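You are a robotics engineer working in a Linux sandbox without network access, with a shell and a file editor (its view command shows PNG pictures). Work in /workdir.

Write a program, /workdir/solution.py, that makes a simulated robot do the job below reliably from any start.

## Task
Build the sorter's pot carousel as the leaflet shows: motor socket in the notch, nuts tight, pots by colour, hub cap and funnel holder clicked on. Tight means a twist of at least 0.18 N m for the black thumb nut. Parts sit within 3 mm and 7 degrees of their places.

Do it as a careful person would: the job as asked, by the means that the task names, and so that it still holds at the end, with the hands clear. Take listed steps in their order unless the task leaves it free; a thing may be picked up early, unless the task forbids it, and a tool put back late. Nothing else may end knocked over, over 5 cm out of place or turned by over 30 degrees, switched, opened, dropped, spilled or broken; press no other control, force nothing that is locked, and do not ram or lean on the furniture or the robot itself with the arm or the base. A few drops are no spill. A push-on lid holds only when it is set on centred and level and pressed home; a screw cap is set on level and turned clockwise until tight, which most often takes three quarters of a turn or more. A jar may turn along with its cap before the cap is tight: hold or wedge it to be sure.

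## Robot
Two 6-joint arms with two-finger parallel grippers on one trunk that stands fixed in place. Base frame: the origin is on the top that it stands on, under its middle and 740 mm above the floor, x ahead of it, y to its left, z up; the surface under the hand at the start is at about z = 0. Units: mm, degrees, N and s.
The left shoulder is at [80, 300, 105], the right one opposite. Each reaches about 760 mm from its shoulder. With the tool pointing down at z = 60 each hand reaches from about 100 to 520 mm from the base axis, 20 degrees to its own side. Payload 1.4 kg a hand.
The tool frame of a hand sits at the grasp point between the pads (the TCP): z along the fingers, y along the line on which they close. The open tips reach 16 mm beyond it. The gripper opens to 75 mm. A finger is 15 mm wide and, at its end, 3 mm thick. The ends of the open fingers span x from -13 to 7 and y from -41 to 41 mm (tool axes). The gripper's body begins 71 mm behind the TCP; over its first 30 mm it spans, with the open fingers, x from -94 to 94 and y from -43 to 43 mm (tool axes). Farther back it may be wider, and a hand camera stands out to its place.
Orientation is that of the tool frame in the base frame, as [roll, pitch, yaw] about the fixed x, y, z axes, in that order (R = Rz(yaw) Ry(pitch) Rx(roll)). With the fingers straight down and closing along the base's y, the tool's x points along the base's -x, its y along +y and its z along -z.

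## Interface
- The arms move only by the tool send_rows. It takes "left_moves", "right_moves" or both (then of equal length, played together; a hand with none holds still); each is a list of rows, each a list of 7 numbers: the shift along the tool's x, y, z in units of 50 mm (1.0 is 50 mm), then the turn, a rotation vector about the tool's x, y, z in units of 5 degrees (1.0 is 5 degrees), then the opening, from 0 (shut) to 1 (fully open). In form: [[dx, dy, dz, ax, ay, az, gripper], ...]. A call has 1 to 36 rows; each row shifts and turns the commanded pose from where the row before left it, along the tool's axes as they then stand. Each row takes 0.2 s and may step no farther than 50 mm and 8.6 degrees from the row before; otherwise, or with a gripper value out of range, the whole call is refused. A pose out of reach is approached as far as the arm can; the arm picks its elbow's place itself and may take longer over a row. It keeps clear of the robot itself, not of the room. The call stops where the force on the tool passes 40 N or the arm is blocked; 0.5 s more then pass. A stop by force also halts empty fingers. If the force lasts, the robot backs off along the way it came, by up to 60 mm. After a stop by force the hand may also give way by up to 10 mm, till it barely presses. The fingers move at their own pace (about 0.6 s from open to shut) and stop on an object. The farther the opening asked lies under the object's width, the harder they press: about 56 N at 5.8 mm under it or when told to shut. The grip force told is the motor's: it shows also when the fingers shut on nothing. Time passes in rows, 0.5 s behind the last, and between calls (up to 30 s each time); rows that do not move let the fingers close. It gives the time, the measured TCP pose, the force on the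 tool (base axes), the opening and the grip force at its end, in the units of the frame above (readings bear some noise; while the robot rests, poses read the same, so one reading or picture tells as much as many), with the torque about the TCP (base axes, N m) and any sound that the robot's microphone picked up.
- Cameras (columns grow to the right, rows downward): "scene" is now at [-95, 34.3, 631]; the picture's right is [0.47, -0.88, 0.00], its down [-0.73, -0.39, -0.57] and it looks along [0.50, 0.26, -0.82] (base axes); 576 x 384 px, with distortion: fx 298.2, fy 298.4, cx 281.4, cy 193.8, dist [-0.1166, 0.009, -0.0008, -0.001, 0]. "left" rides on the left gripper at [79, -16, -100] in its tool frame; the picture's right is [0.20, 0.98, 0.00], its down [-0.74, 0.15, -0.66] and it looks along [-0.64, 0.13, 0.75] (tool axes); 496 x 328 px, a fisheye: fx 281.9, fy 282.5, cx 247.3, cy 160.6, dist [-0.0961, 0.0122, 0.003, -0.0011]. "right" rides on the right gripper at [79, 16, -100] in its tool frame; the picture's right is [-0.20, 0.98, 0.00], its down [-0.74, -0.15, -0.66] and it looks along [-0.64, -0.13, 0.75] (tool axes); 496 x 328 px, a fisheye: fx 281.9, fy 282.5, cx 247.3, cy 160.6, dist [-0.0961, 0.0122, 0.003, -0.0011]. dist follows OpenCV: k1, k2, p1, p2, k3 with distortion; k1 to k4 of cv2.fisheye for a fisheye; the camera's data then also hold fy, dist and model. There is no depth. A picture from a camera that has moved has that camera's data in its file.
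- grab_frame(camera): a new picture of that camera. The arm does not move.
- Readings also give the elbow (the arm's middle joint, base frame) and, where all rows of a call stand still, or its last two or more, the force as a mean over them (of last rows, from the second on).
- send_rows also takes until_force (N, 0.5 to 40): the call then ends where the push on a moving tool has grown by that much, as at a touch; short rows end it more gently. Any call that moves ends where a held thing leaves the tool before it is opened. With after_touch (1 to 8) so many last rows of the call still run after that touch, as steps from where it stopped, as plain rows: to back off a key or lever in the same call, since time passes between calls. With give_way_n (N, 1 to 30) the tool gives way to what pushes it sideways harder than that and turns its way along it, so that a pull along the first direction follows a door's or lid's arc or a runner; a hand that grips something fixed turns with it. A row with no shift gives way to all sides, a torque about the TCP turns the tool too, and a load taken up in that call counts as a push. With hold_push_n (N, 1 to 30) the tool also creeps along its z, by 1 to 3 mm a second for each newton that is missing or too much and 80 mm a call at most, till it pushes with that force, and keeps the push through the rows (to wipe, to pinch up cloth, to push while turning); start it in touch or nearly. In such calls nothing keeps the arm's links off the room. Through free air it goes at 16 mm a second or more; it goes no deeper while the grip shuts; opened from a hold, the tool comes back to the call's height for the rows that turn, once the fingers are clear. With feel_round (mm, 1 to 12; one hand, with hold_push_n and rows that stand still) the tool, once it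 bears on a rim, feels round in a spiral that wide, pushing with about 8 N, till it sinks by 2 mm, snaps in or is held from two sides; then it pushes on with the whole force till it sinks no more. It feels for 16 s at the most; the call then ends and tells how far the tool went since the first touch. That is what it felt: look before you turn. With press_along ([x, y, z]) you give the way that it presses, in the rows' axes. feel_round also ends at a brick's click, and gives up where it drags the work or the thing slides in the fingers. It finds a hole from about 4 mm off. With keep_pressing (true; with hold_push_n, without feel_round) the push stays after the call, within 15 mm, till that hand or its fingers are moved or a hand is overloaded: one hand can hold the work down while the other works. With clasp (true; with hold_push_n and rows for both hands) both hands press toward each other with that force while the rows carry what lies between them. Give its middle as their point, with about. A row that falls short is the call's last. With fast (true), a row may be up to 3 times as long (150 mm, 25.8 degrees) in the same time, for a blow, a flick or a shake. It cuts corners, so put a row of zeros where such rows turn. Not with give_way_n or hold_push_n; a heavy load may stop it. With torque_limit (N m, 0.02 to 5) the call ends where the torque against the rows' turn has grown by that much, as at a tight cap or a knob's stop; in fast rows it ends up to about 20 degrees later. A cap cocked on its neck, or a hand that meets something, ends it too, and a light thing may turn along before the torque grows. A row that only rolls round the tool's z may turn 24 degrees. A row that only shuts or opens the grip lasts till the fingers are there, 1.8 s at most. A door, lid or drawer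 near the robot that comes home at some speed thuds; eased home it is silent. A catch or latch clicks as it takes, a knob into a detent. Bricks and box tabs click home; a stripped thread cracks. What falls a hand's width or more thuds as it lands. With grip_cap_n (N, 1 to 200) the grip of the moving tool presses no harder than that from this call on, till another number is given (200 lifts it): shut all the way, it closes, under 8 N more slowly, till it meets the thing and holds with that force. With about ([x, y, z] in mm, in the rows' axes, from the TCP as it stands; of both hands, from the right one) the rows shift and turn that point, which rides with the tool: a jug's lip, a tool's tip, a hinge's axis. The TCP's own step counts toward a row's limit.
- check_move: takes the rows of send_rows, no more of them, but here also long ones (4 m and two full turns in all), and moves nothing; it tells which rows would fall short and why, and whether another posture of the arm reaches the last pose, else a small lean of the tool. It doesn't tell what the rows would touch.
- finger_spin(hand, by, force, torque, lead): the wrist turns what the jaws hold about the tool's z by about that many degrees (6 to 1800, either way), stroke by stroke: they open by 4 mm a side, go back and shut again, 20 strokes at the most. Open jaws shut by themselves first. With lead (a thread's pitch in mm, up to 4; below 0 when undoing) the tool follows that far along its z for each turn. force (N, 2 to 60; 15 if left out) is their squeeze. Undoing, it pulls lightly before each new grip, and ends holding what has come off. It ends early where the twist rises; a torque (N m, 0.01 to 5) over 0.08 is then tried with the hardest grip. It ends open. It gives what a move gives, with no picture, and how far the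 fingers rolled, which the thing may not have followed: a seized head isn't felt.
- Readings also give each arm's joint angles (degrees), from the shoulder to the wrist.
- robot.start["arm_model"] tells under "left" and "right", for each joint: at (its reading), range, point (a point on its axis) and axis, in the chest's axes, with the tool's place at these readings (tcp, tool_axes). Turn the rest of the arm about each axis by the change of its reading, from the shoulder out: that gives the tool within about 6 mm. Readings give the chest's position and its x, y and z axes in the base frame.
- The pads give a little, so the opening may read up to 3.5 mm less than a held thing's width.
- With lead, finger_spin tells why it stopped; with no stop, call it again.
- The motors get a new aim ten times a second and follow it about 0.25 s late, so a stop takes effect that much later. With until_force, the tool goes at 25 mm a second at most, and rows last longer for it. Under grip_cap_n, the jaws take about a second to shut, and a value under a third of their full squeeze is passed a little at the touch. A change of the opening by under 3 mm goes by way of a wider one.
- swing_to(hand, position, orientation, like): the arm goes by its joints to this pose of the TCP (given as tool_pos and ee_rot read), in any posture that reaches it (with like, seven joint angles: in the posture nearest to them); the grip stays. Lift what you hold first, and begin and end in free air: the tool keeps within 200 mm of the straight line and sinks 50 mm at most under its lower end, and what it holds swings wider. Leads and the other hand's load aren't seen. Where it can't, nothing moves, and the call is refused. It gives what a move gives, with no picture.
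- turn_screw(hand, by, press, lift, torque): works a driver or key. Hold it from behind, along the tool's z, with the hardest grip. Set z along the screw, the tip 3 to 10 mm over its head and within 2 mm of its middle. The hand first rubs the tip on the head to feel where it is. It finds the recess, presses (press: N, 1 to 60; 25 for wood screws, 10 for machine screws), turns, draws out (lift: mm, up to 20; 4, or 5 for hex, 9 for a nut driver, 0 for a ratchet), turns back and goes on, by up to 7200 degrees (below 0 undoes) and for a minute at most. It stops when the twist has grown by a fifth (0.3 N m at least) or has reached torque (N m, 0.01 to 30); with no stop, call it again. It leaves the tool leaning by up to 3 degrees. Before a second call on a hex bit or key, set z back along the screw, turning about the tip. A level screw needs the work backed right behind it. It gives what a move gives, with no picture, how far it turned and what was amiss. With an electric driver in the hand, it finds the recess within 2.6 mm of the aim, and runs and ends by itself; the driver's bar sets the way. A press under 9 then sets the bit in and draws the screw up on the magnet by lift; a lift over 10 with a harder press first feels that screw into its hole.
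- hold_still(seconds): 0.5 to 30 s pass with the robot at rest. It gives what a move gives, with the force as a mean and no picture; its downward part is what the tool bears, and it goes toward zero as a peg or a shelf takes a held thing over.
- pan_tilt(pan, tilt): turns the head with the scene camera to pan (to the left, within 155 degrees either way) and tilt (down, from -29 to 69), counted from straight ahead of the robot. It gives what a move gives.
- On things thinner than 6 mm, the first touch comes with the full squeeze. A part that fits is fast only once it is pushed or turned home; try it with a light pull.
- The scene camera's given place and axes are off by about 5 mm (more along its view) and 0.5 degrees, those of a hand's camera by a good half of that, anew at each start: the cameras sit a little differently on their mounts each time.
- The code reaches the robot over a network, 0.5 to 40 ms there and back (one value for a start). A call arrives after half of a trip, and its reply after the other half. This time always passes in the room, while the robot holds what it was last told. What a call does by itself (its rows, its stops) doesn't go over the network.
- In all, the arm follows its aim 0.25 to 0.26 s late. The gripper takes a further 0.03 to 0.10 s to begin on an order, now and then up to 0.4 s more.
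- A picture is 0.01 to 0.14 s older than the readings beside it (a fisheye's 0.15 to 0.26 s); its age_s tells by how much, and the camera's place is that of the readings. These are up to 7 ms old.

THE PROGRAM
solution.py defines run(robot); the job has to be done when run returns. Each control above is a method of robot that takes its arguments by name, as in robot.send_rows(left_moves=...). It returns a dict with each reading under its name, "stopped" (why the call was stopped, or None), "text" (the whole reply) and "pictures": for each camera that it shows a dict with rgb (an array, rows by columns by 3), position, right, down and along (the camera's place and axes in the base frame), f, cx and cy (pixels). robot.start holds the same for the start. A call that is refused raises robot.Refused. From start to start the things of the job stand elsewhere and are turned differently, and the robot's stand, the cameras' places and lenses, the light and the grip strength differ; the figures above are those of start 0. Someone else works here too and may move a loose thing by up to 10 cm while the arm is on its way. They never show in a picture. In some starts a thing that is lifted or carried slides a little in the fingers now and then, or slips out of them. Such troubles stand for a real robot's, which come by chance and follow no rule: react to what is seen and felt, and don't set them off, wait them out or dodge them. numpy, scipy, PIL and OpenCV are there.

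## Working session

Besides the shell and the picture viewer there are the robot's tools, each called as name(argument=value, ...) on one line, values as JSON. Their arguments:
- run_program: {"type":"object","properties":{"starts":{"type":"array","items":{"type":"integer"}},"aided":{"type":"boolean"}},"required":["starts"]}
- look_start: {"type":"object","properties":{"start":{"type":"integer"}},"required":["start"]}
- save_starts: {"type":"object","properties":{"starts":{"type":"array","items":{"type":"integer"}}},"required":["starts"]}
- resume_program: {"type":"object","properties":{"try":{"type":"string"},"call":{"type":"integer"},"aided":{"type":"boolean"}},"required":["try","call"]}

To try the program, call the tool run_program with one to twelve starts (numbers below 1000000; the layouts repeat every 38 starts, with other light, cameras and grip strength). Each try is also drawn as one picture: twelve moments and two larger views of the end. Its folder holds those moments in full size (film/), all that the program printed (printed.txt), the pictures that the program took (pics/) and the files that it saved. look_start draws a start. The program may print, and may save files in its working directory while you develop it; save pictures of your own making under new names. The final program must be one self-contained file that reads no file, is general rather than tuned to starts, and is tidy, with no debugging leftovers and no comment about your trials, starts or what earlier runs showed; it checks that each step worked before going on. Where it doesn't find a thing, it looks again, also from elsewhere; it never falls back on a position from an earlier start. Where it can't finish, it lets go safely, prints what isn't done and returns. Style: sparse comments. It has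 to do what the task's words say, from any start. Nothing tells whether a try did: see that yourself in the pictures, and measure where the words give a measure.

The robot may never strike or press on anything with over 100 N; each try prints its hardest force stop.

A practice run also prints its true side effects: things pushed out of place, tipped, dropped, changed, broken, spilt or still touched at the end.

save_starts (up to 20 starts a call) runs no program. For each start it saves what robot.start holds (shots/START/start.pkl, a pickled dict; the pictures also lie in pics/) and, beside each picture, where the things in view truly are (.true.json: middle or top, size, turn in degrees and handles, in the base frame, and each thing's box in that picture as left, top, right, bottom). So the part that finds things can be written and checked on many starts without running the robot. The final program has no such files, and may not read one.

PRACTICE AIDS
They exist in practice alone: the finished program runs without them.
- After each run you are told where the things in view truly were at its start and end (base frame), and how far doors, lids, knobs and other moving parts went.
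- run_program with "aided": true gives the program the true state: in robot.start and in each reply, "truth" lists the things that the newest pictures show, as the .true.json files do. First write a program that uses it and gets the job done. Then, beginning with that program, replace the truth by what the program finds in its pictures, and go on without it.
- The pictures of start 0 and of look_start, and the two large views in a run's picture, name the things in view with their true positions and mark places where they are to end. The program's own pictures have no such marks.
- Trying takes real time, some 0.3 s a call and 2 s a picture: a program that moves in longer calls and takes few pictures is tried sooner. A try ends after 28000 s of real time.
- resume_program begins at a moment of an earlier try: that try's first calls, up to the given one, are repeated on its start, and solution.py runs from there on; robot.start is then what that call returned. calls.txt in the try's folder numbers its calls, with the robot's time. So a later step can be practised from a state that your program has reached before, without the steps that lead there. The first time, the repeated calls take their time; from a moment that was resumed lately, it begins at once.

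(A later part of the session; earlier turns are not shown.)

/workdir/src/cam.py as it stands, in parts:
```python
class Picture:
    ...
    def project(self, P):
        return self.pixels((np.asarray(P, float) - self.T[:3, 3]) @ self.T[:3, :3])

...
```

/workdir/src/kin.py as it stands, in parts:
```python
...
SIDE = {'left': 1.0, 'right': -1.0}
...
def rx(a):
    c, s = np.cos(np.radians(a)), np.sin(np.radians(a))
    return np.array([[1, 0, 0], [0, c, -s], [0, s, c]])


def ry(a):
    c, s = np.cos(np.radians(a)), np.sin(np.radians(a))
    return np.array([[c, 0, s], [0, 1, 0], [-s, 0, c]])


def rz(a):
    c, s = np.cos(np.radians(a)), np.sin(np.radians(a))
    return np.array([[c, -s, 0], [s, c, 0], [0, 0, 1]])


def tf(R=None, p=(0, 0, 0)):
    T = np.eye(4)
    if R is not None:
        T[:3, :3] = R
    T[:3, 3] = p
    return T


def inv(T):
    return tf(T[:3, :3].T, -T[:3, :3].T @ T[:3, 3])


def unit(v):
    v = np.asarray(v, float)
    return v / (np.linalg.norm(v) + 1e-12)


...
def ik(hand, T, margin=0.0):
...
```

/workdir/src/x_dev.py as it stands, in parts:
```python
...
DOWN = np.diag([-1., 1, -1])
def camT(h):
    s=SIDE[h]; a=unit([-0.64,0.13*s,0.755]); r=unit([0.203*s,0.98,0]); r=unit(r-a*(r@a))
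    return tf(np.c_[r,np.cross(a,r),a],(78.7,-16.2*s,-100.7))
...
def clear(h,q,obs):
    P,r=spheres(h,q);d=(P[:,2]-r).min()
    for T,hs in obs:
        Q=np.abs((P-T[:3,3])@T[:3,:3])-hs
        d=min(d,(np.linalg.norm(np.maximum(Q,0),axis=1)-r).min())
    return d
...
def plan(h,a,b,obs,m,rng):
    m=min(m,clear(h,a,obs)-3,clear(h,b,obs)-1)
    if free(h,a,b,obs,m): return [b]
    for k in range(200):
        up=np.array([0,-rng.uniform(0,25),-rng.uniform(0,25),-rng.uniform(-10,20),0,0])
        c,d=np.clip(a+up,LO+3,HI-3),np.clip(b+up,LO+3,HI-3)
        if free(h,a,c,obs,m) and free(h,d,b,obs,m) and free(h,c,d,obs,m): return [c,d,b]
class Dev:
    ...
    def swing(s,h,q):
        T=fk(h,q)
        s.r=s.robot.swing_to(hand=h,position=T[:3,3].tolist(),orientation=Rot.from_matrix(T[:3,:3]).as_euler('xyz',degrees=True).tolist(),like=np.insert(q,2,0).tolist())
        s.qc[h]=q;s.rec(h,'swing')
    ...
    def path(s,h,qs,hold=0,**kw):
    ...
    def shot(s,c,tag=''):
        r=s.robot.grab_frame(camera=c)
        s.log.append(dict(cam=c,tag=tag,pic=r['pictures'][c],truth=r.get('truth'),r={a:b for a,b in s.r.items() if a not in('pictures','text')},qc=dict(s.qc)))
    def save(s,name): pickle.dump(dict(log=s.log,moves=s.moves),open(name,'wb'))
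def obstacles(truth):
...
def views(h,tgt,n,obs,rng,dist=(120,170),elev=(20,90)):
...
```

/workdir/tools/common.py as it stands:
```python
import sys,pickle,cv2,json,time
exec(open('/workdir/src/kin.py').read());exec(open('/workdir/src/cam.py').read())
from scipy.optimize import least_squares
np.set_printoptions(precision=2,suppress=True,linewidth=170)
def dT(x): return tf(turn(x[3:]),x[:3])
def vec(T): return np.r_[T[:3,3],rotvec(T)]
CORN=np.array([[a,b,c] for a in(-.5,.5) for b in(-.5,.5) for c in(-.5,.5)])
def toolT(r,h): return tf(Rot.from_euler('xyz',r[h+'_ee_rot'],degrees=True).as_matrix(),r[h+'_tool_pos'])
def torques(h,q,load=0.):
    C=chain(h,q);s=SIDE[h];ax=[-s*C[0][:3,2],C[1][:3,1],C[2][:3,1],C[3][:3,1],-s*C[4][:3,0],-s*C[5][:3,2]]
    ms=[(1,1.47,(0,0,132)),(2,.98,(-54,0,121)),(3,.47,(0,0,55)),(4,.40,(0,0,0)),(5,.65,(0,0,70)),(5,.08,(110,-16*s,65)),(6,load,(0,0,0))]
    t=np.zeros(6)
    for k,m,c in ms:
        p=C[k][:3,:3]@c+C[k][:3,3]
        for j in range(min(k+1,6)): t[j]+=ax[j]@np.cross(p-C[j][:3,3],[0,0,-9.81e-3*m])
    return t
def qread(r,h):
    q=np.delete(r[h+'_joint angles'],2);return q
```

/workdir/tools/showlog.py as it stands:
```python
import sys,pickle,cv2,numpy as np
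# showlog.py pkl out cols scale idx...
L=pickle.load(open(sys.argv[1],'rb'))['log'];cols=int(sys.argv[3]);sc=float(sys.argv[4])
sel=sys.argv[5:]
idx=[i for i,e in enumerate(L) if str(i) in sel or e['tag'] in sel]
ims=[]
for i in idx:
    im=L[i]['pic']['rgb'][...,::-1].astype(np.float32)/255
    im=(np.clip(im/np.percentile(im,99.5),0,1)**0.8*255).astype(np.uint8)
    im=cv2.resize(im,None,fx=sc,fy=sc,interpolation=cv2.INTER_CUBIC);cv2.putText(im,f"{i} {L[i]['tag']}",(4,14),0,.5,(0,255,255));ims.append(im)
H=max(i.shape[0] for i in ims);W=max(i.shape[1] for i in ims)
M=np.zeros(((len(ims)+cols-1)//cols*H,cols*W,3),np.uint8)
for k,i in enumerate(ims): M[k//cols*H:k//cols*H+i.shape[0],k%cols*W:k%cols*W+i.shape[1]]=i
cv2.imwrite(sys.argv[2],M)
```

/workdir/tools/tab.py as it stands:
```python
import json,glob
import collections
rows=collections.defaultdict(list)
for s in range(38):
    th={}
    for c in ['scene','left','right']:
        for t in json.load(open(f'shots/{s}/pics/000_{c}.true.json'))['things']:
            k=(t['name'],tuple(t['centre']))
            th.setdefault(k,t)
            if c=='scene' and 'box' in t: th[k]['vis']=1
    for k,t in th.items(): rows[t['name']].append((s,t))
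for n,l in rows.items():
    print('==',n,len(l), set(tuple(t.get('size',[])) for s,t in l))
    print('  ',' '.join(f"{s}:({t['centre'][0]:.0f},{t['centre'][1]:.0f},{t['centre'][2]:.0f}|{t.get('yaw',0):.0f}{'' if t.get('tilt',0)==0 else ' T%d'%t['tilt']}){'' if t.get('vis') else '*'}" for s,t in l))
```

```bash
cd /workdir && cat > tools/sfm3.py <<'E'
from common import *
L=pickle.load(open(sys.argv[1],'rb'))['log'][:-1];P=[Picture(e['pic']) for e in L];pairs=pickle.load(open('view/pairs.pkl','rb'))
T0=pickle.load(open('view/kT.pkl','rb'));n=len(P)
def res(Ti,Tj,a,b):
    a=a@Ti[:3,:3].T;b=b@Tj[:3,:3].T;t=unit(Tj[:3,3]-Ti[:3,3]);na=np.cross(t,a);nb=np.cross(t,b)
    return (na*b).sum(1)/np.sqrt((na**2).sum(1)+(nb**2).sum(1))*282
X=np.zeros((n,6))
for sc in [2,1.5,1,1,.7,.5,.5,.5]:
    Ts=[p@dT(x) for p,x in zip(T0,X)];Td=[[p@dT(x+np.eye(6)[k]*1e-3) for k in range(6)] for p,x in zip(T0,X)]
    W=np.tile([1/2.]*3+[1/.2]*3,n);H=np.diag(W);g=W*X.ravel()
    for i,j,a,b in pairs:
        if j>=n: continue
        r=res(Ts[i],Ts[j],a,b);J=np.array([res(T,Ts[j],a,b)-r for T in Td[i]]+[res(Ts[i],T,a,b)-r for T in Td[j]]).T/1e-3
        w=1/(1+(r/sc)**2)**2/max(sc,.5)**2;ix=np.r_[i*6:i*6+6,j*6:j*6+6]
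        H[np.ix_(ix,ix)]+=J.T@(J*w[:,None]);g[ix]+=J.T@(w*r)
    X-=np.linalg.solve(H,g).reshape(n,6)
print(X.std(0))
pickle.dump(Ts,open('view/T7.pkl','wb'))
E
python3 tools/sfm3.py runs/006_start7/d7.pkl
cat >> tools/common.py <<'E'
def bright(rgb):
    im=rgb[...,::-1].astype(np.float32)/255
    return (np.clip(im/np.percentile(im,99.5),0,1)**0.8*255).astype(np.uint8)
def ortho(p,T,ax,c,ur,vr,s=4,grid=10,label=''):
    a,b=ax;k=3-a-b
    u,v=np.meshgrid(np.arange(ur[0],ur[1],1/s),np.arange(vr[1],vr[0],-1/s));X=np.zeros(u.shape+(3,));X[...,a]=u;X[...,b]=v;X[...,k]=c
    uv=p.project(X@T[:3,:3].T+T[:3,3]).astype(np.float32);im=cv2.remap(bright(p.rgb),uv[...,0],uv[...,1],cv2.INTER_CUBIC)
    for x in range(int(np.ceil(ur[0]/grid))*grid,int(ur[1]),grid):
        for y in range(int(np.ceil(vr[0]/grid))*grid,int(vr[1]),grid):
            cv2.circle(im,(int((x-ur[0])*s),int((vr[1]-y)*s)),1,(0,0,255),-1)
        if x%(2*grid)==0: cv2.putText(im,str(x),(int((x-ur[0])*s)-8,im.shape[0]-3),0,.38,(255,0,255))
    for y in range(int(np.ceil(vr[0]/grid))*grid,int(vr[1]),grid):
        if y%(2*grid)==0: cv2.putText(im,str(y),(0,int((vr[1]-y)*s)+4),0,.38,(255,0,255))
    cv2.putText(im,label,(30,12),0,.45,(0,255,255));return im
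def sheet(ims,name,W=1800):
    x=y=h=0;pos=[]
    for i in ims:
        if x+i.shape[1]>W: x=0;y+=h+3;h=0
        pos.append((x,y));x+=i.shape[1]+3;h=max(h,i.shape[0])
    M=np.zeros((y+h,max(p[0]+i.shape[1] for p,i in zip(pos,ims)),3),np.uint8)
    for (x,y),i in zip(pos,ims): M[y:y+i.shape[0],x:x+i.shape[1]]=i
    cv2.imwrite(name,M)
E
cat > tools/o1.py <<'E'
from common import *
L=pickle.load(open('runs/006_start7/d7.pkl','rb'))['log'][:-1];P=[Picture(e['pic']) for e in L]
for p,T in zip(P,pickle.load(open('view/T7.pkl','rb'))): p.T=T
B=tf(rz(-90),(312,158,0))
ims=[ortho(P[i],B,(0,1),12,(-120,120),(-80,80),3,label=str(i)) for i in (0,10)]
ims+=[ortho(P[11],B,(0,1),12,(50,120),(-40,40),4,label='11')]
ims+=[ortho(P[i],B,(0,2),0,(-100,120),(-5,100),4,label=str(i)) for i in (2,1)]
ims+=[ortho(P[i],B,(0,2),0,(50,120),(100,200),4,label=str(i)) for i in (12,4)]
ims+=[ortho(P[i],B,(0,1),24,(-70,20),(-40,40),5,label=str(i)) for i in (0,1,7)]
sheet(ims,'view/a.png',1900)
E
python3 tools/o1.py
```

```text
[0.85 0.58 0.56 0.19 0.19 0.25]
```

View /workdir/view/a.png

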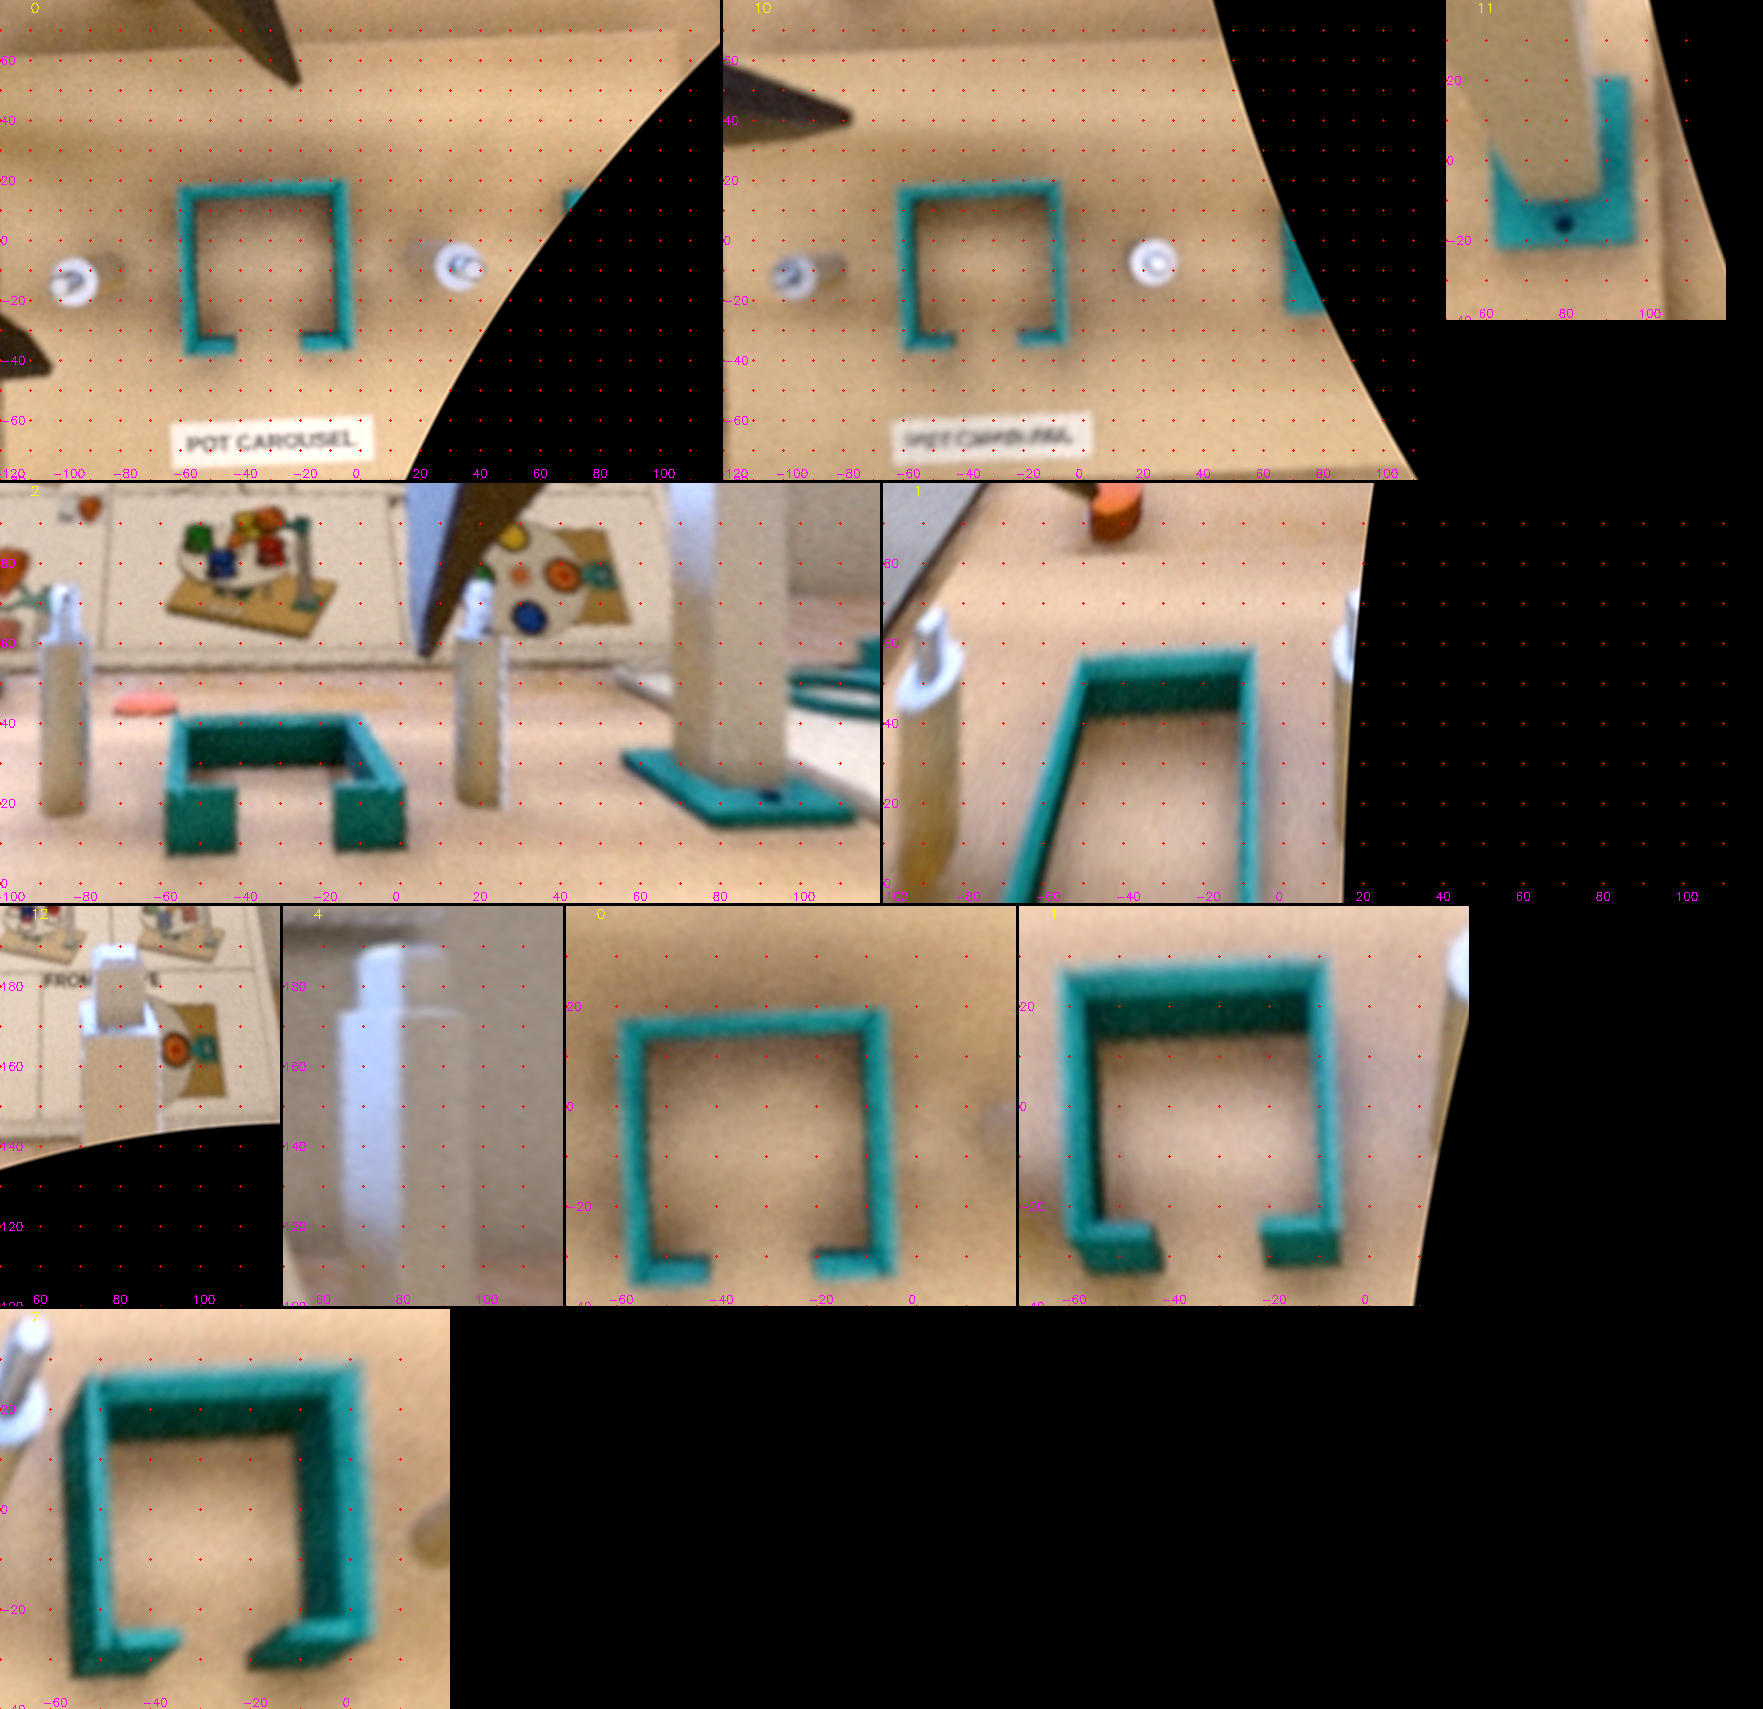

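```bash
cd /workdir && python3 - <<'E'
s=open('src/x_dev.py').read()
s=s.replace("    for T,hs in obs:\n","    d=min(d,(np.hypot(P[:-7,0]-60,P[:-7,1]-300*SIDE[h])-r[:-7]).min()-70)\n    for T,hs in obs:\n")
open('src/x_dev.py','w').write(s)
E
cat > src/x3.py <<'E'
def look(h,pos,tgt,rng,obs):
    d=unit(np.array(tgt)-pos);x=unit(np.cross([0,0,1],d));best=None
    for roll in range(-180,180,10):
        q=ik(h,tf(np.c_[x,np.cross(d,x),d]@rz(roll)@rx(-12),pos)@inv(camT(h)),4)
        if q is not None and clear(h,q,obs)>10 and (best is None or abs(q[5])<abs(best[5])): best=q
    return best
def run(robot):
    D=Dev(robot);rng=np.random.default_rng(0)
    tr=robot.start['truth']
    obs=obstacles(tr);N={t['name']:t for t in tr};c=lambda n:N[n]['centre']
    def to(h,q):
        p=plan(h,D.qc[h],q,obs,15,rng)
        if p is None: print('noplan');return False
        D.path(h,p,hold=2)
        if np.abs(D.q(h)-q).max()>5: print('short',q,D.q(h));D.swing(h,D.q(h)+[0,-3,-3,0,0,0])
        return True
    for y in (370,190):
        q=look('left',np.array([480.,y,300]),[612,y,200],rng,obs)
        if q is not None and to('left',q): D.shot('left','leaf')
    jobs={'left':[('motor',c('stepper motor'),5,(150,200))],
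          'right':[('motor',c('stepper motor'),7,(150,200)),('funnel',c('feed funnel'),5,(130,190))]}
    for h in jobs:
        for tag,t,n,dist in jobs[h]:
            vs=views(h,t,n,obs,rng,dist,(10,90));print(tag,len(vs))
            while vs:
                q=vs.pop(int(np.argmin([np.abs(v-D.qc[h]).max() for v in vs])))
                if to(h,q): D.shot(h,tag)
        to(h,np.array([0.,0,70,60,90,0]))
    G=np.array([330.,60,260])
    q=look('right',np.array([300.,-170,330]),G+[-10,50,10],rng,obs);print(q);to('right',q)
    robot.pan_tilt(pan=10,tilt=42)
    for roll in (-115,-90,-45,0,45,90):
        q=ik('left',tf(rz(-35)@ry(-55)@DOWN@rz(roll),G),2);print(q)
        if q is not None and to('left',q): D.shot('right','grip');D.shot('scene','grip')
    for g in (.6,.33,0):
        D.g['left']=g;D.path('left',[],hold=5);D.shot('left','fing');D.shot('right','grip');print(g,D.r['left_opening'],D.r['left_finger_force'])
    D.save('d9.pkl')
E
cat src/kin.py src/x_dev.py src/x3.py > solution.py
```

```text
(no output)
```

run_program(starts=[9], aided=true)

```text
start 9: the program crashed; ended at 0 s after 1 calls; force stops 0; side effects: none; picture: runs/007_start9/film.png
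truly, at the start (base frame, mm): carousel base middle [366.0, 266.0, 94.0], turned -10.0 degrees; stepper motor middle [277.0, 23.0, 53.0], turned -64.0 degrees; motor plate middle [342.0, 2.0, 15.0], turned -90.0 degrees; turntable middle [388.0, 575.0, 15.0], turned -90.0 degrees; red sorting pot middle [255.0, 484.0, 22.0], turned -161.0 degrees; yellow sorting pot middle [358.0, 433.0, 22.0], turned -90.0 degrees; green sorting pot middle [248.0, 631.0, 22.0], turned -90.0 degrees; blue sorting pot middle [198.0, 311.0, 18.0], turned 47.0 degrees; feed funnel middle [517.0, -148.0, 20.0], turned -95.0 degrees; black thumb nut middle [201.0, -51.0, 9.0], turned -23.0 degrees; black thumb nut middle [111.0, -187.0, 7.0], turned -55.0 degrees; hub cap middle [421.0, 420.0, 12.0], turned 126.0 degrees; funnel holder middle [429.0, -38.0, 14.0], turned -156.0 degrees; teal club t-shirt middle [331.0, -342.0, 39.0], its own corners (two of the hem, then the upper outer ends) [[412.0, -347.0, 6.0], [336.0, -365.0, 5.0], [315.0, -244.0, 5.0], [392.0, -415.0, 7.0]], the middle of its top edge [239.0, -290.0, 6.0], 17% lying open; shirt basket middle [340.0, -332.0, 40.0], turned 180.0 degrees; carousel leaflet middle [612.0, 279.0, 133.0], turned -89.0 degrees
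truly, at the end (base frame, mm): carousel base middle [366.0, 266.0, 94.0], turned -10.0 degrees; stepper motor middle [277.0, 23.0, 53.0], turned -64.0 degrees; motor plate middle [342.0, 2.0, 15.0], turned -90.0 degrees; turntable middle [388.0, 575.0, 15.0], turned -90.0 degrees; red sorting pot middle [255.0, 484.0, 22.0], turned -161.0 degrees; yellow sorting pot middle [358.0, 433.0, 22.0], turned -90.0 degrees; green sorting pot middle [248.0, 631.0, 22.0], turned -90.0 degrees; blue sorting pot middle [198.0, 311.0, 18.0], turned 47.0 degrees; feed funnel middle [517.0, -148.0, 20.0], turned -95.0 degrees; black thumb nut middle [201.0, -51.0, 9.0], turned -23.0 degrees; black thumb nut middle [111.0, -187.0, 7.0], turned -55.0 degrees; hub cap middle [421.0, 420.0, 12.0], turned 126.0 degrees; funnel holder middle [429.0, -38.0, 14.0], turned -156.0 degrees; teal club t-shirt middle [331.0, -342.0, 39.0], its own corners (two of the hem, then the upper outer ends) [[412.0, -347.0, 6.0], [336.0, -365.0, 5.0], [315.0, -244.0, 5.0], [392.0, -415.0, 7.0]], the middle of its top edge [239.0, -290.0, 6.0], 17% lying open; shirt basket middle [340.0, -332.0, 40.0], turned 180.0 degrees; carousel leaflet middle [612.0, 279.0, 133.0], turned -89.0 degrees
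Traceback (most recent call last):
  File "solution.py", line 179, in run
    D=Dev(robot);rng=np.random.default_rng(0)
  File "solution.py", line 122, in __init__
    for h in SIDE: s.swing(h,s.q(h)+[0,-6,-10,3,0,0])
                   ~~~~~~~^^^^^^^^^^^^^^^^^^^^^^^^^^^
  File "solution.py", line 126, in swing
    s.r=s.robot.swing_to(hand=h,position=T[:3,3].tolist(),orientation=Rot.from_matrix(T[:3,:3]).as_euler('xyz',degrees=True).tolist(),like=np.insert(q,2,0).tolist())
        ~~~~~~~~~~~~~~~~^^^^^^^^^^^^^^^^^^^^^^^^^^^^^^^^^^^^^^^^^^^^^^^^^^^^^^^^^^^^^^^^^^^^^^^^^^^^^^^^^^^^^^^^^^^^^^^^^^^^^^^^^^^^^^^^^^^^^^^^^^^^^^^^^^^^^^^^^^^^^
Refused: it found no way there; nothing moved
```

```bash
cd /workdir; python3 tools/showlog.py runs/007_start9/d9.pkl view/a.png 4 1 leaf motor funnel; python3 tools/showlog.py runs/007_start9/d9.pkl view/b.png 4 0.85 grip fing
```

```text
Traceback (most recent call last):
  File "/workdir/tools/showlog.py", line 3, in <module>
    L=pickle.load(open(sys.argv[1],'rb'))['log'];cols=int(sys.argv[3]);sc=float(sys.argv[4])
                  ~~~~^^^^^^^^^^^^^^^^^^
FileNotFoundError: [Errno 2] No such file or directory: 'runs/007_start9/d9.pkl'
Traceback (most recent call last):
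  File "/workdir/tools/showlog.py", line 3, in <module>
    L=pickle.load(open(sys.argv[1],'rb'))['log'];cols=int(sys.argv[3]);sc=float(sys.argv[4])
                  ~~~~^^^^^^^^^^^^^^^^^^
FileNotFoundError: [Errno 2] No such file or directory: 'runs/007_start9/d9.pkl'
```

View /workdir/view/a.png

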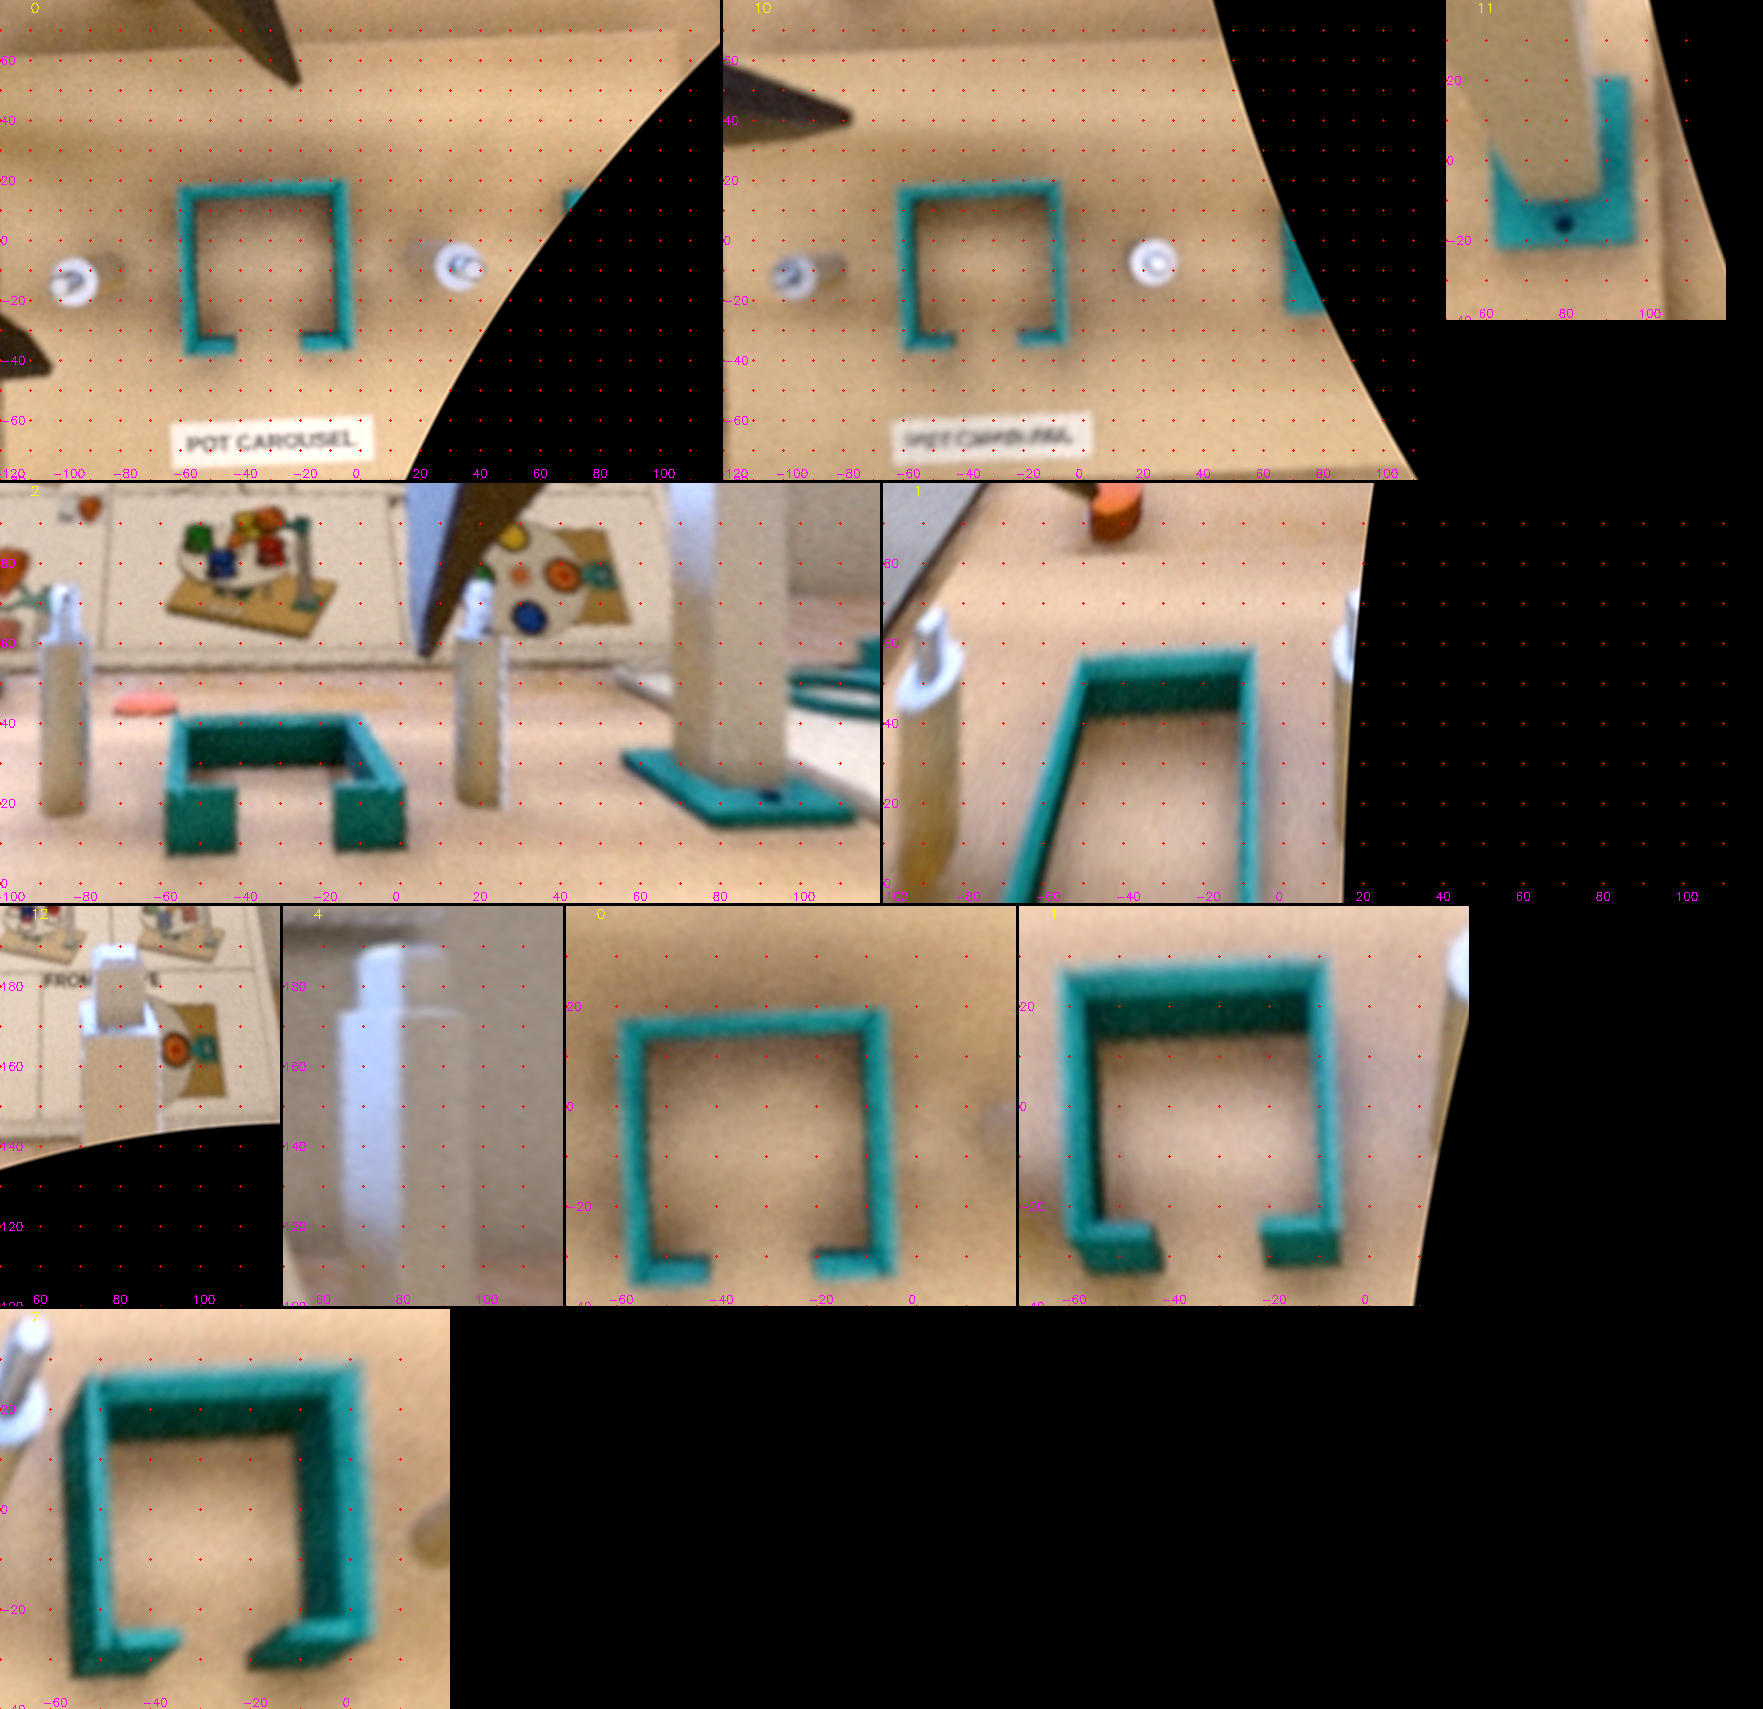

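View /workdir/view/b.png

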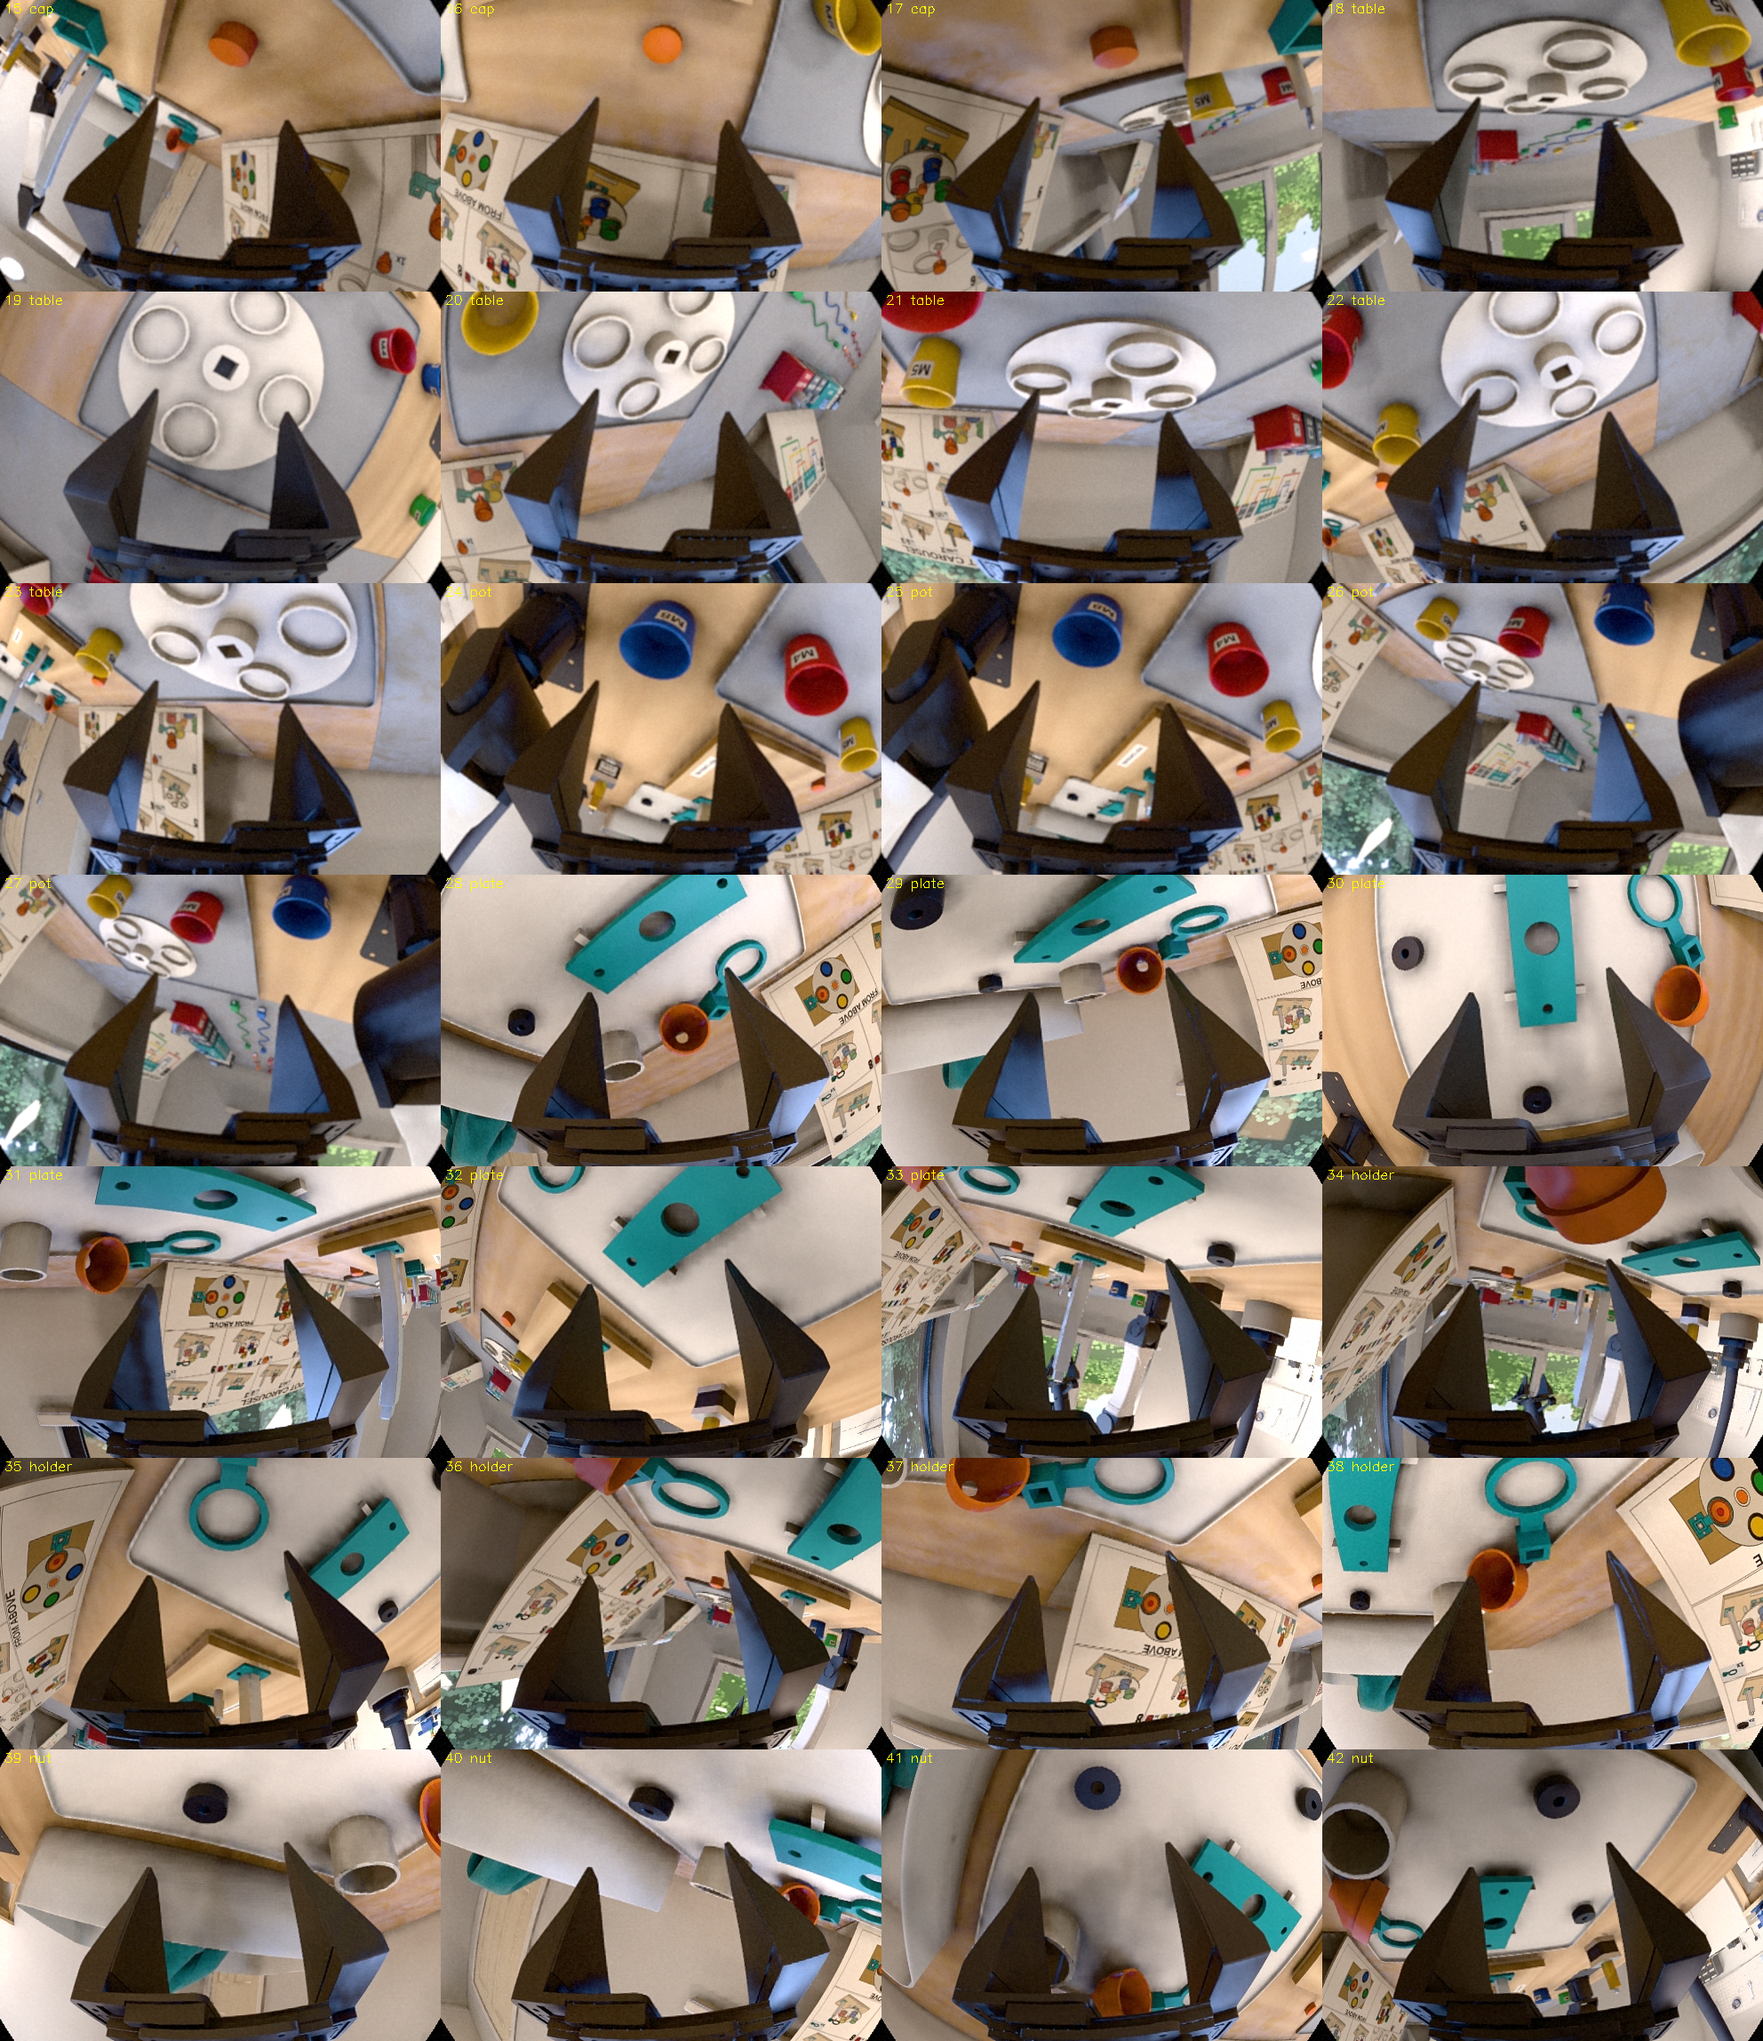

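```bash
cd /workdir && sed -i 's/s.q(h)+\[0,-6,-10,3,0,0\]/s.q(h)+[0,-6,-10,-3,0,0]/' src/x_dev.py && cat src/kin.py src/x_dev.py src/x3.py > solution.py; rm view/a.png view/b.png
```

```text
(no output)
```

run_program(starts=[9], aided=true)

```text
start 9: the program ran to its end; ended at 116 s after 71 calls; force stops 0; side effects: none; picture: runs/008_start9/film.png
truly, at the start (base frame, mm): carousel base middle [366.0, 266.0, 94.0], turned -10.0 degrees; stepper motor middle [277.0, 23.0, 53.0], turned -64.0 degrees; motor plate middle [342.0, 2.0, 15.0], turned -90.0 degrees; turntable middle [388.0, 575.0, 15.0], turned -90.0 degrees; red sorting pot middle [255.0, 484.0, 22.0], turned -161.0 degrees; yellow sorting pot middle [358.0, 433.0, 22.0], turned -90.0 degrees; green sorting pot middle [248.0, 631.0, 22.0], turned -90.0 degrees; blue sorting pot middle [198.0, 311.0, 18.0], turned 47.0 degrees; feed funnel middle [517.0, -148.0, 20.0], turned -95.0 degrees; black thumb nut middle [201.0, -51.0, 9.0], turned -23.0 degrees; black thumb nut middle [111.0, -187.0, 7.0], turned -55.0 degrees; hub cap middle [421.0, 420.0, 12.0], turned 126.0 degrees; funnel holder middle [429.0, -38.0, 14.0], turned -156.0 degrees; teal club t-shirt middle [331.0, -342.0, 39.0], its own corners (two of the hem, then the upper outer ends) [[412.0, -347.0, 6.0], [336.0, -365.0, 5.0], [315.0, -244.0, 5.0], [392.0, -415.0, 7.0]], the middle of its top edge [239.0, -290.0, 6.0], 17% lying open; shirt basket middle [340.0, -332.0, 40.0], turned 180.0 degrees; carousel leaflet middle [612.0, 279.0, 133.0], turned -89.0 degrees
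truly, at the end (base frame, mm): carousel base middle [366.0, 266.0, 94.0], turned -10.0 degrees; stepper motor middle [277.0, 23.0, 53.0], turned -64.0 degrees; motor plate middle [342.0, 2.0, 15.0], turned -90.0 degrees; turntable middle [388.0, 575.0, 15.0], turned -90.0 degrees; red sorting pot middle [255.0, 484.0, 22.0], turned -161.0 degrees; yellow sorting pot middle [358.0, 433.0, 22.0], turned -90.0 degrees; green sorting pot middle [248.0, 631.0, 22.0], turned -90.0 degrees; blue sorting pot middle [198.0, 311.0, 18.0], turned 47.0 degrees; feed funnel middle [517.0, -148.0, 20.0], turned -95.0 degrees; black thumb nut middle [201.0, -51.0, 9.0], turned -23.0 degrees; black thumb nut middle [111.0, -187.0, 7.0], turned -55.0 degrees; hub cap middle [421.0, 420.0, 12.0], turned 126.0 degrees; funnel holder middle [429.0, -38.0, 14.0], turned -156.0 degrees; white motor tray middle [350.0, -33.0, 20.0], turned -90.0 degrees; carousel leaflet middle [612.0, 279.0, 133.0], turned -89.0 degrees; teal club t-shirt middle [331.0, -342.0, 39.0], its own corners (two of the hem, then the upper outer ends) [[412.0, -347.0, 6.0], [336.0, -365.0, 5.0], [315.0, -244.0, 5.0], [392.0, -415.0, 7.0]], the middle of its top edge [239.0, -290.0, 6.0], 17% lying open
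motor 5
motor 7
funnel 5
[ 34.91   5.2   59.68  79.07  54.12 -50.54]
[ 35.5  -26.43 120.79  30.64  90.41 115.29]
[ 34.42 -23.46 115.64  32.83  89.52  89.67]
[ 37.52 -18.3  106.49  36.83  92.06  46.44]
[ 44.52 -15.36 101.9   38.84  97.78   5.49]
[ 51.78 -15.84 104.53  37.5  103.68 -35.19]
[ 55.97 -19.63 112.85  33.65 107.05 -77.6 ]
0.6 44.9 0.1
0.33 25.1 0.0
0 0.0 44.8
```

```bash
cd /workdir; python3 tools/showlog.py runs/008_start9/d9.pkl view/a.png 4 0.95 leaf motor funnel; python3 tools/showlog.py runs/008_start9/d9.pkl view/b.png 4 0.8 grip fing
```

```text
(no output)
```

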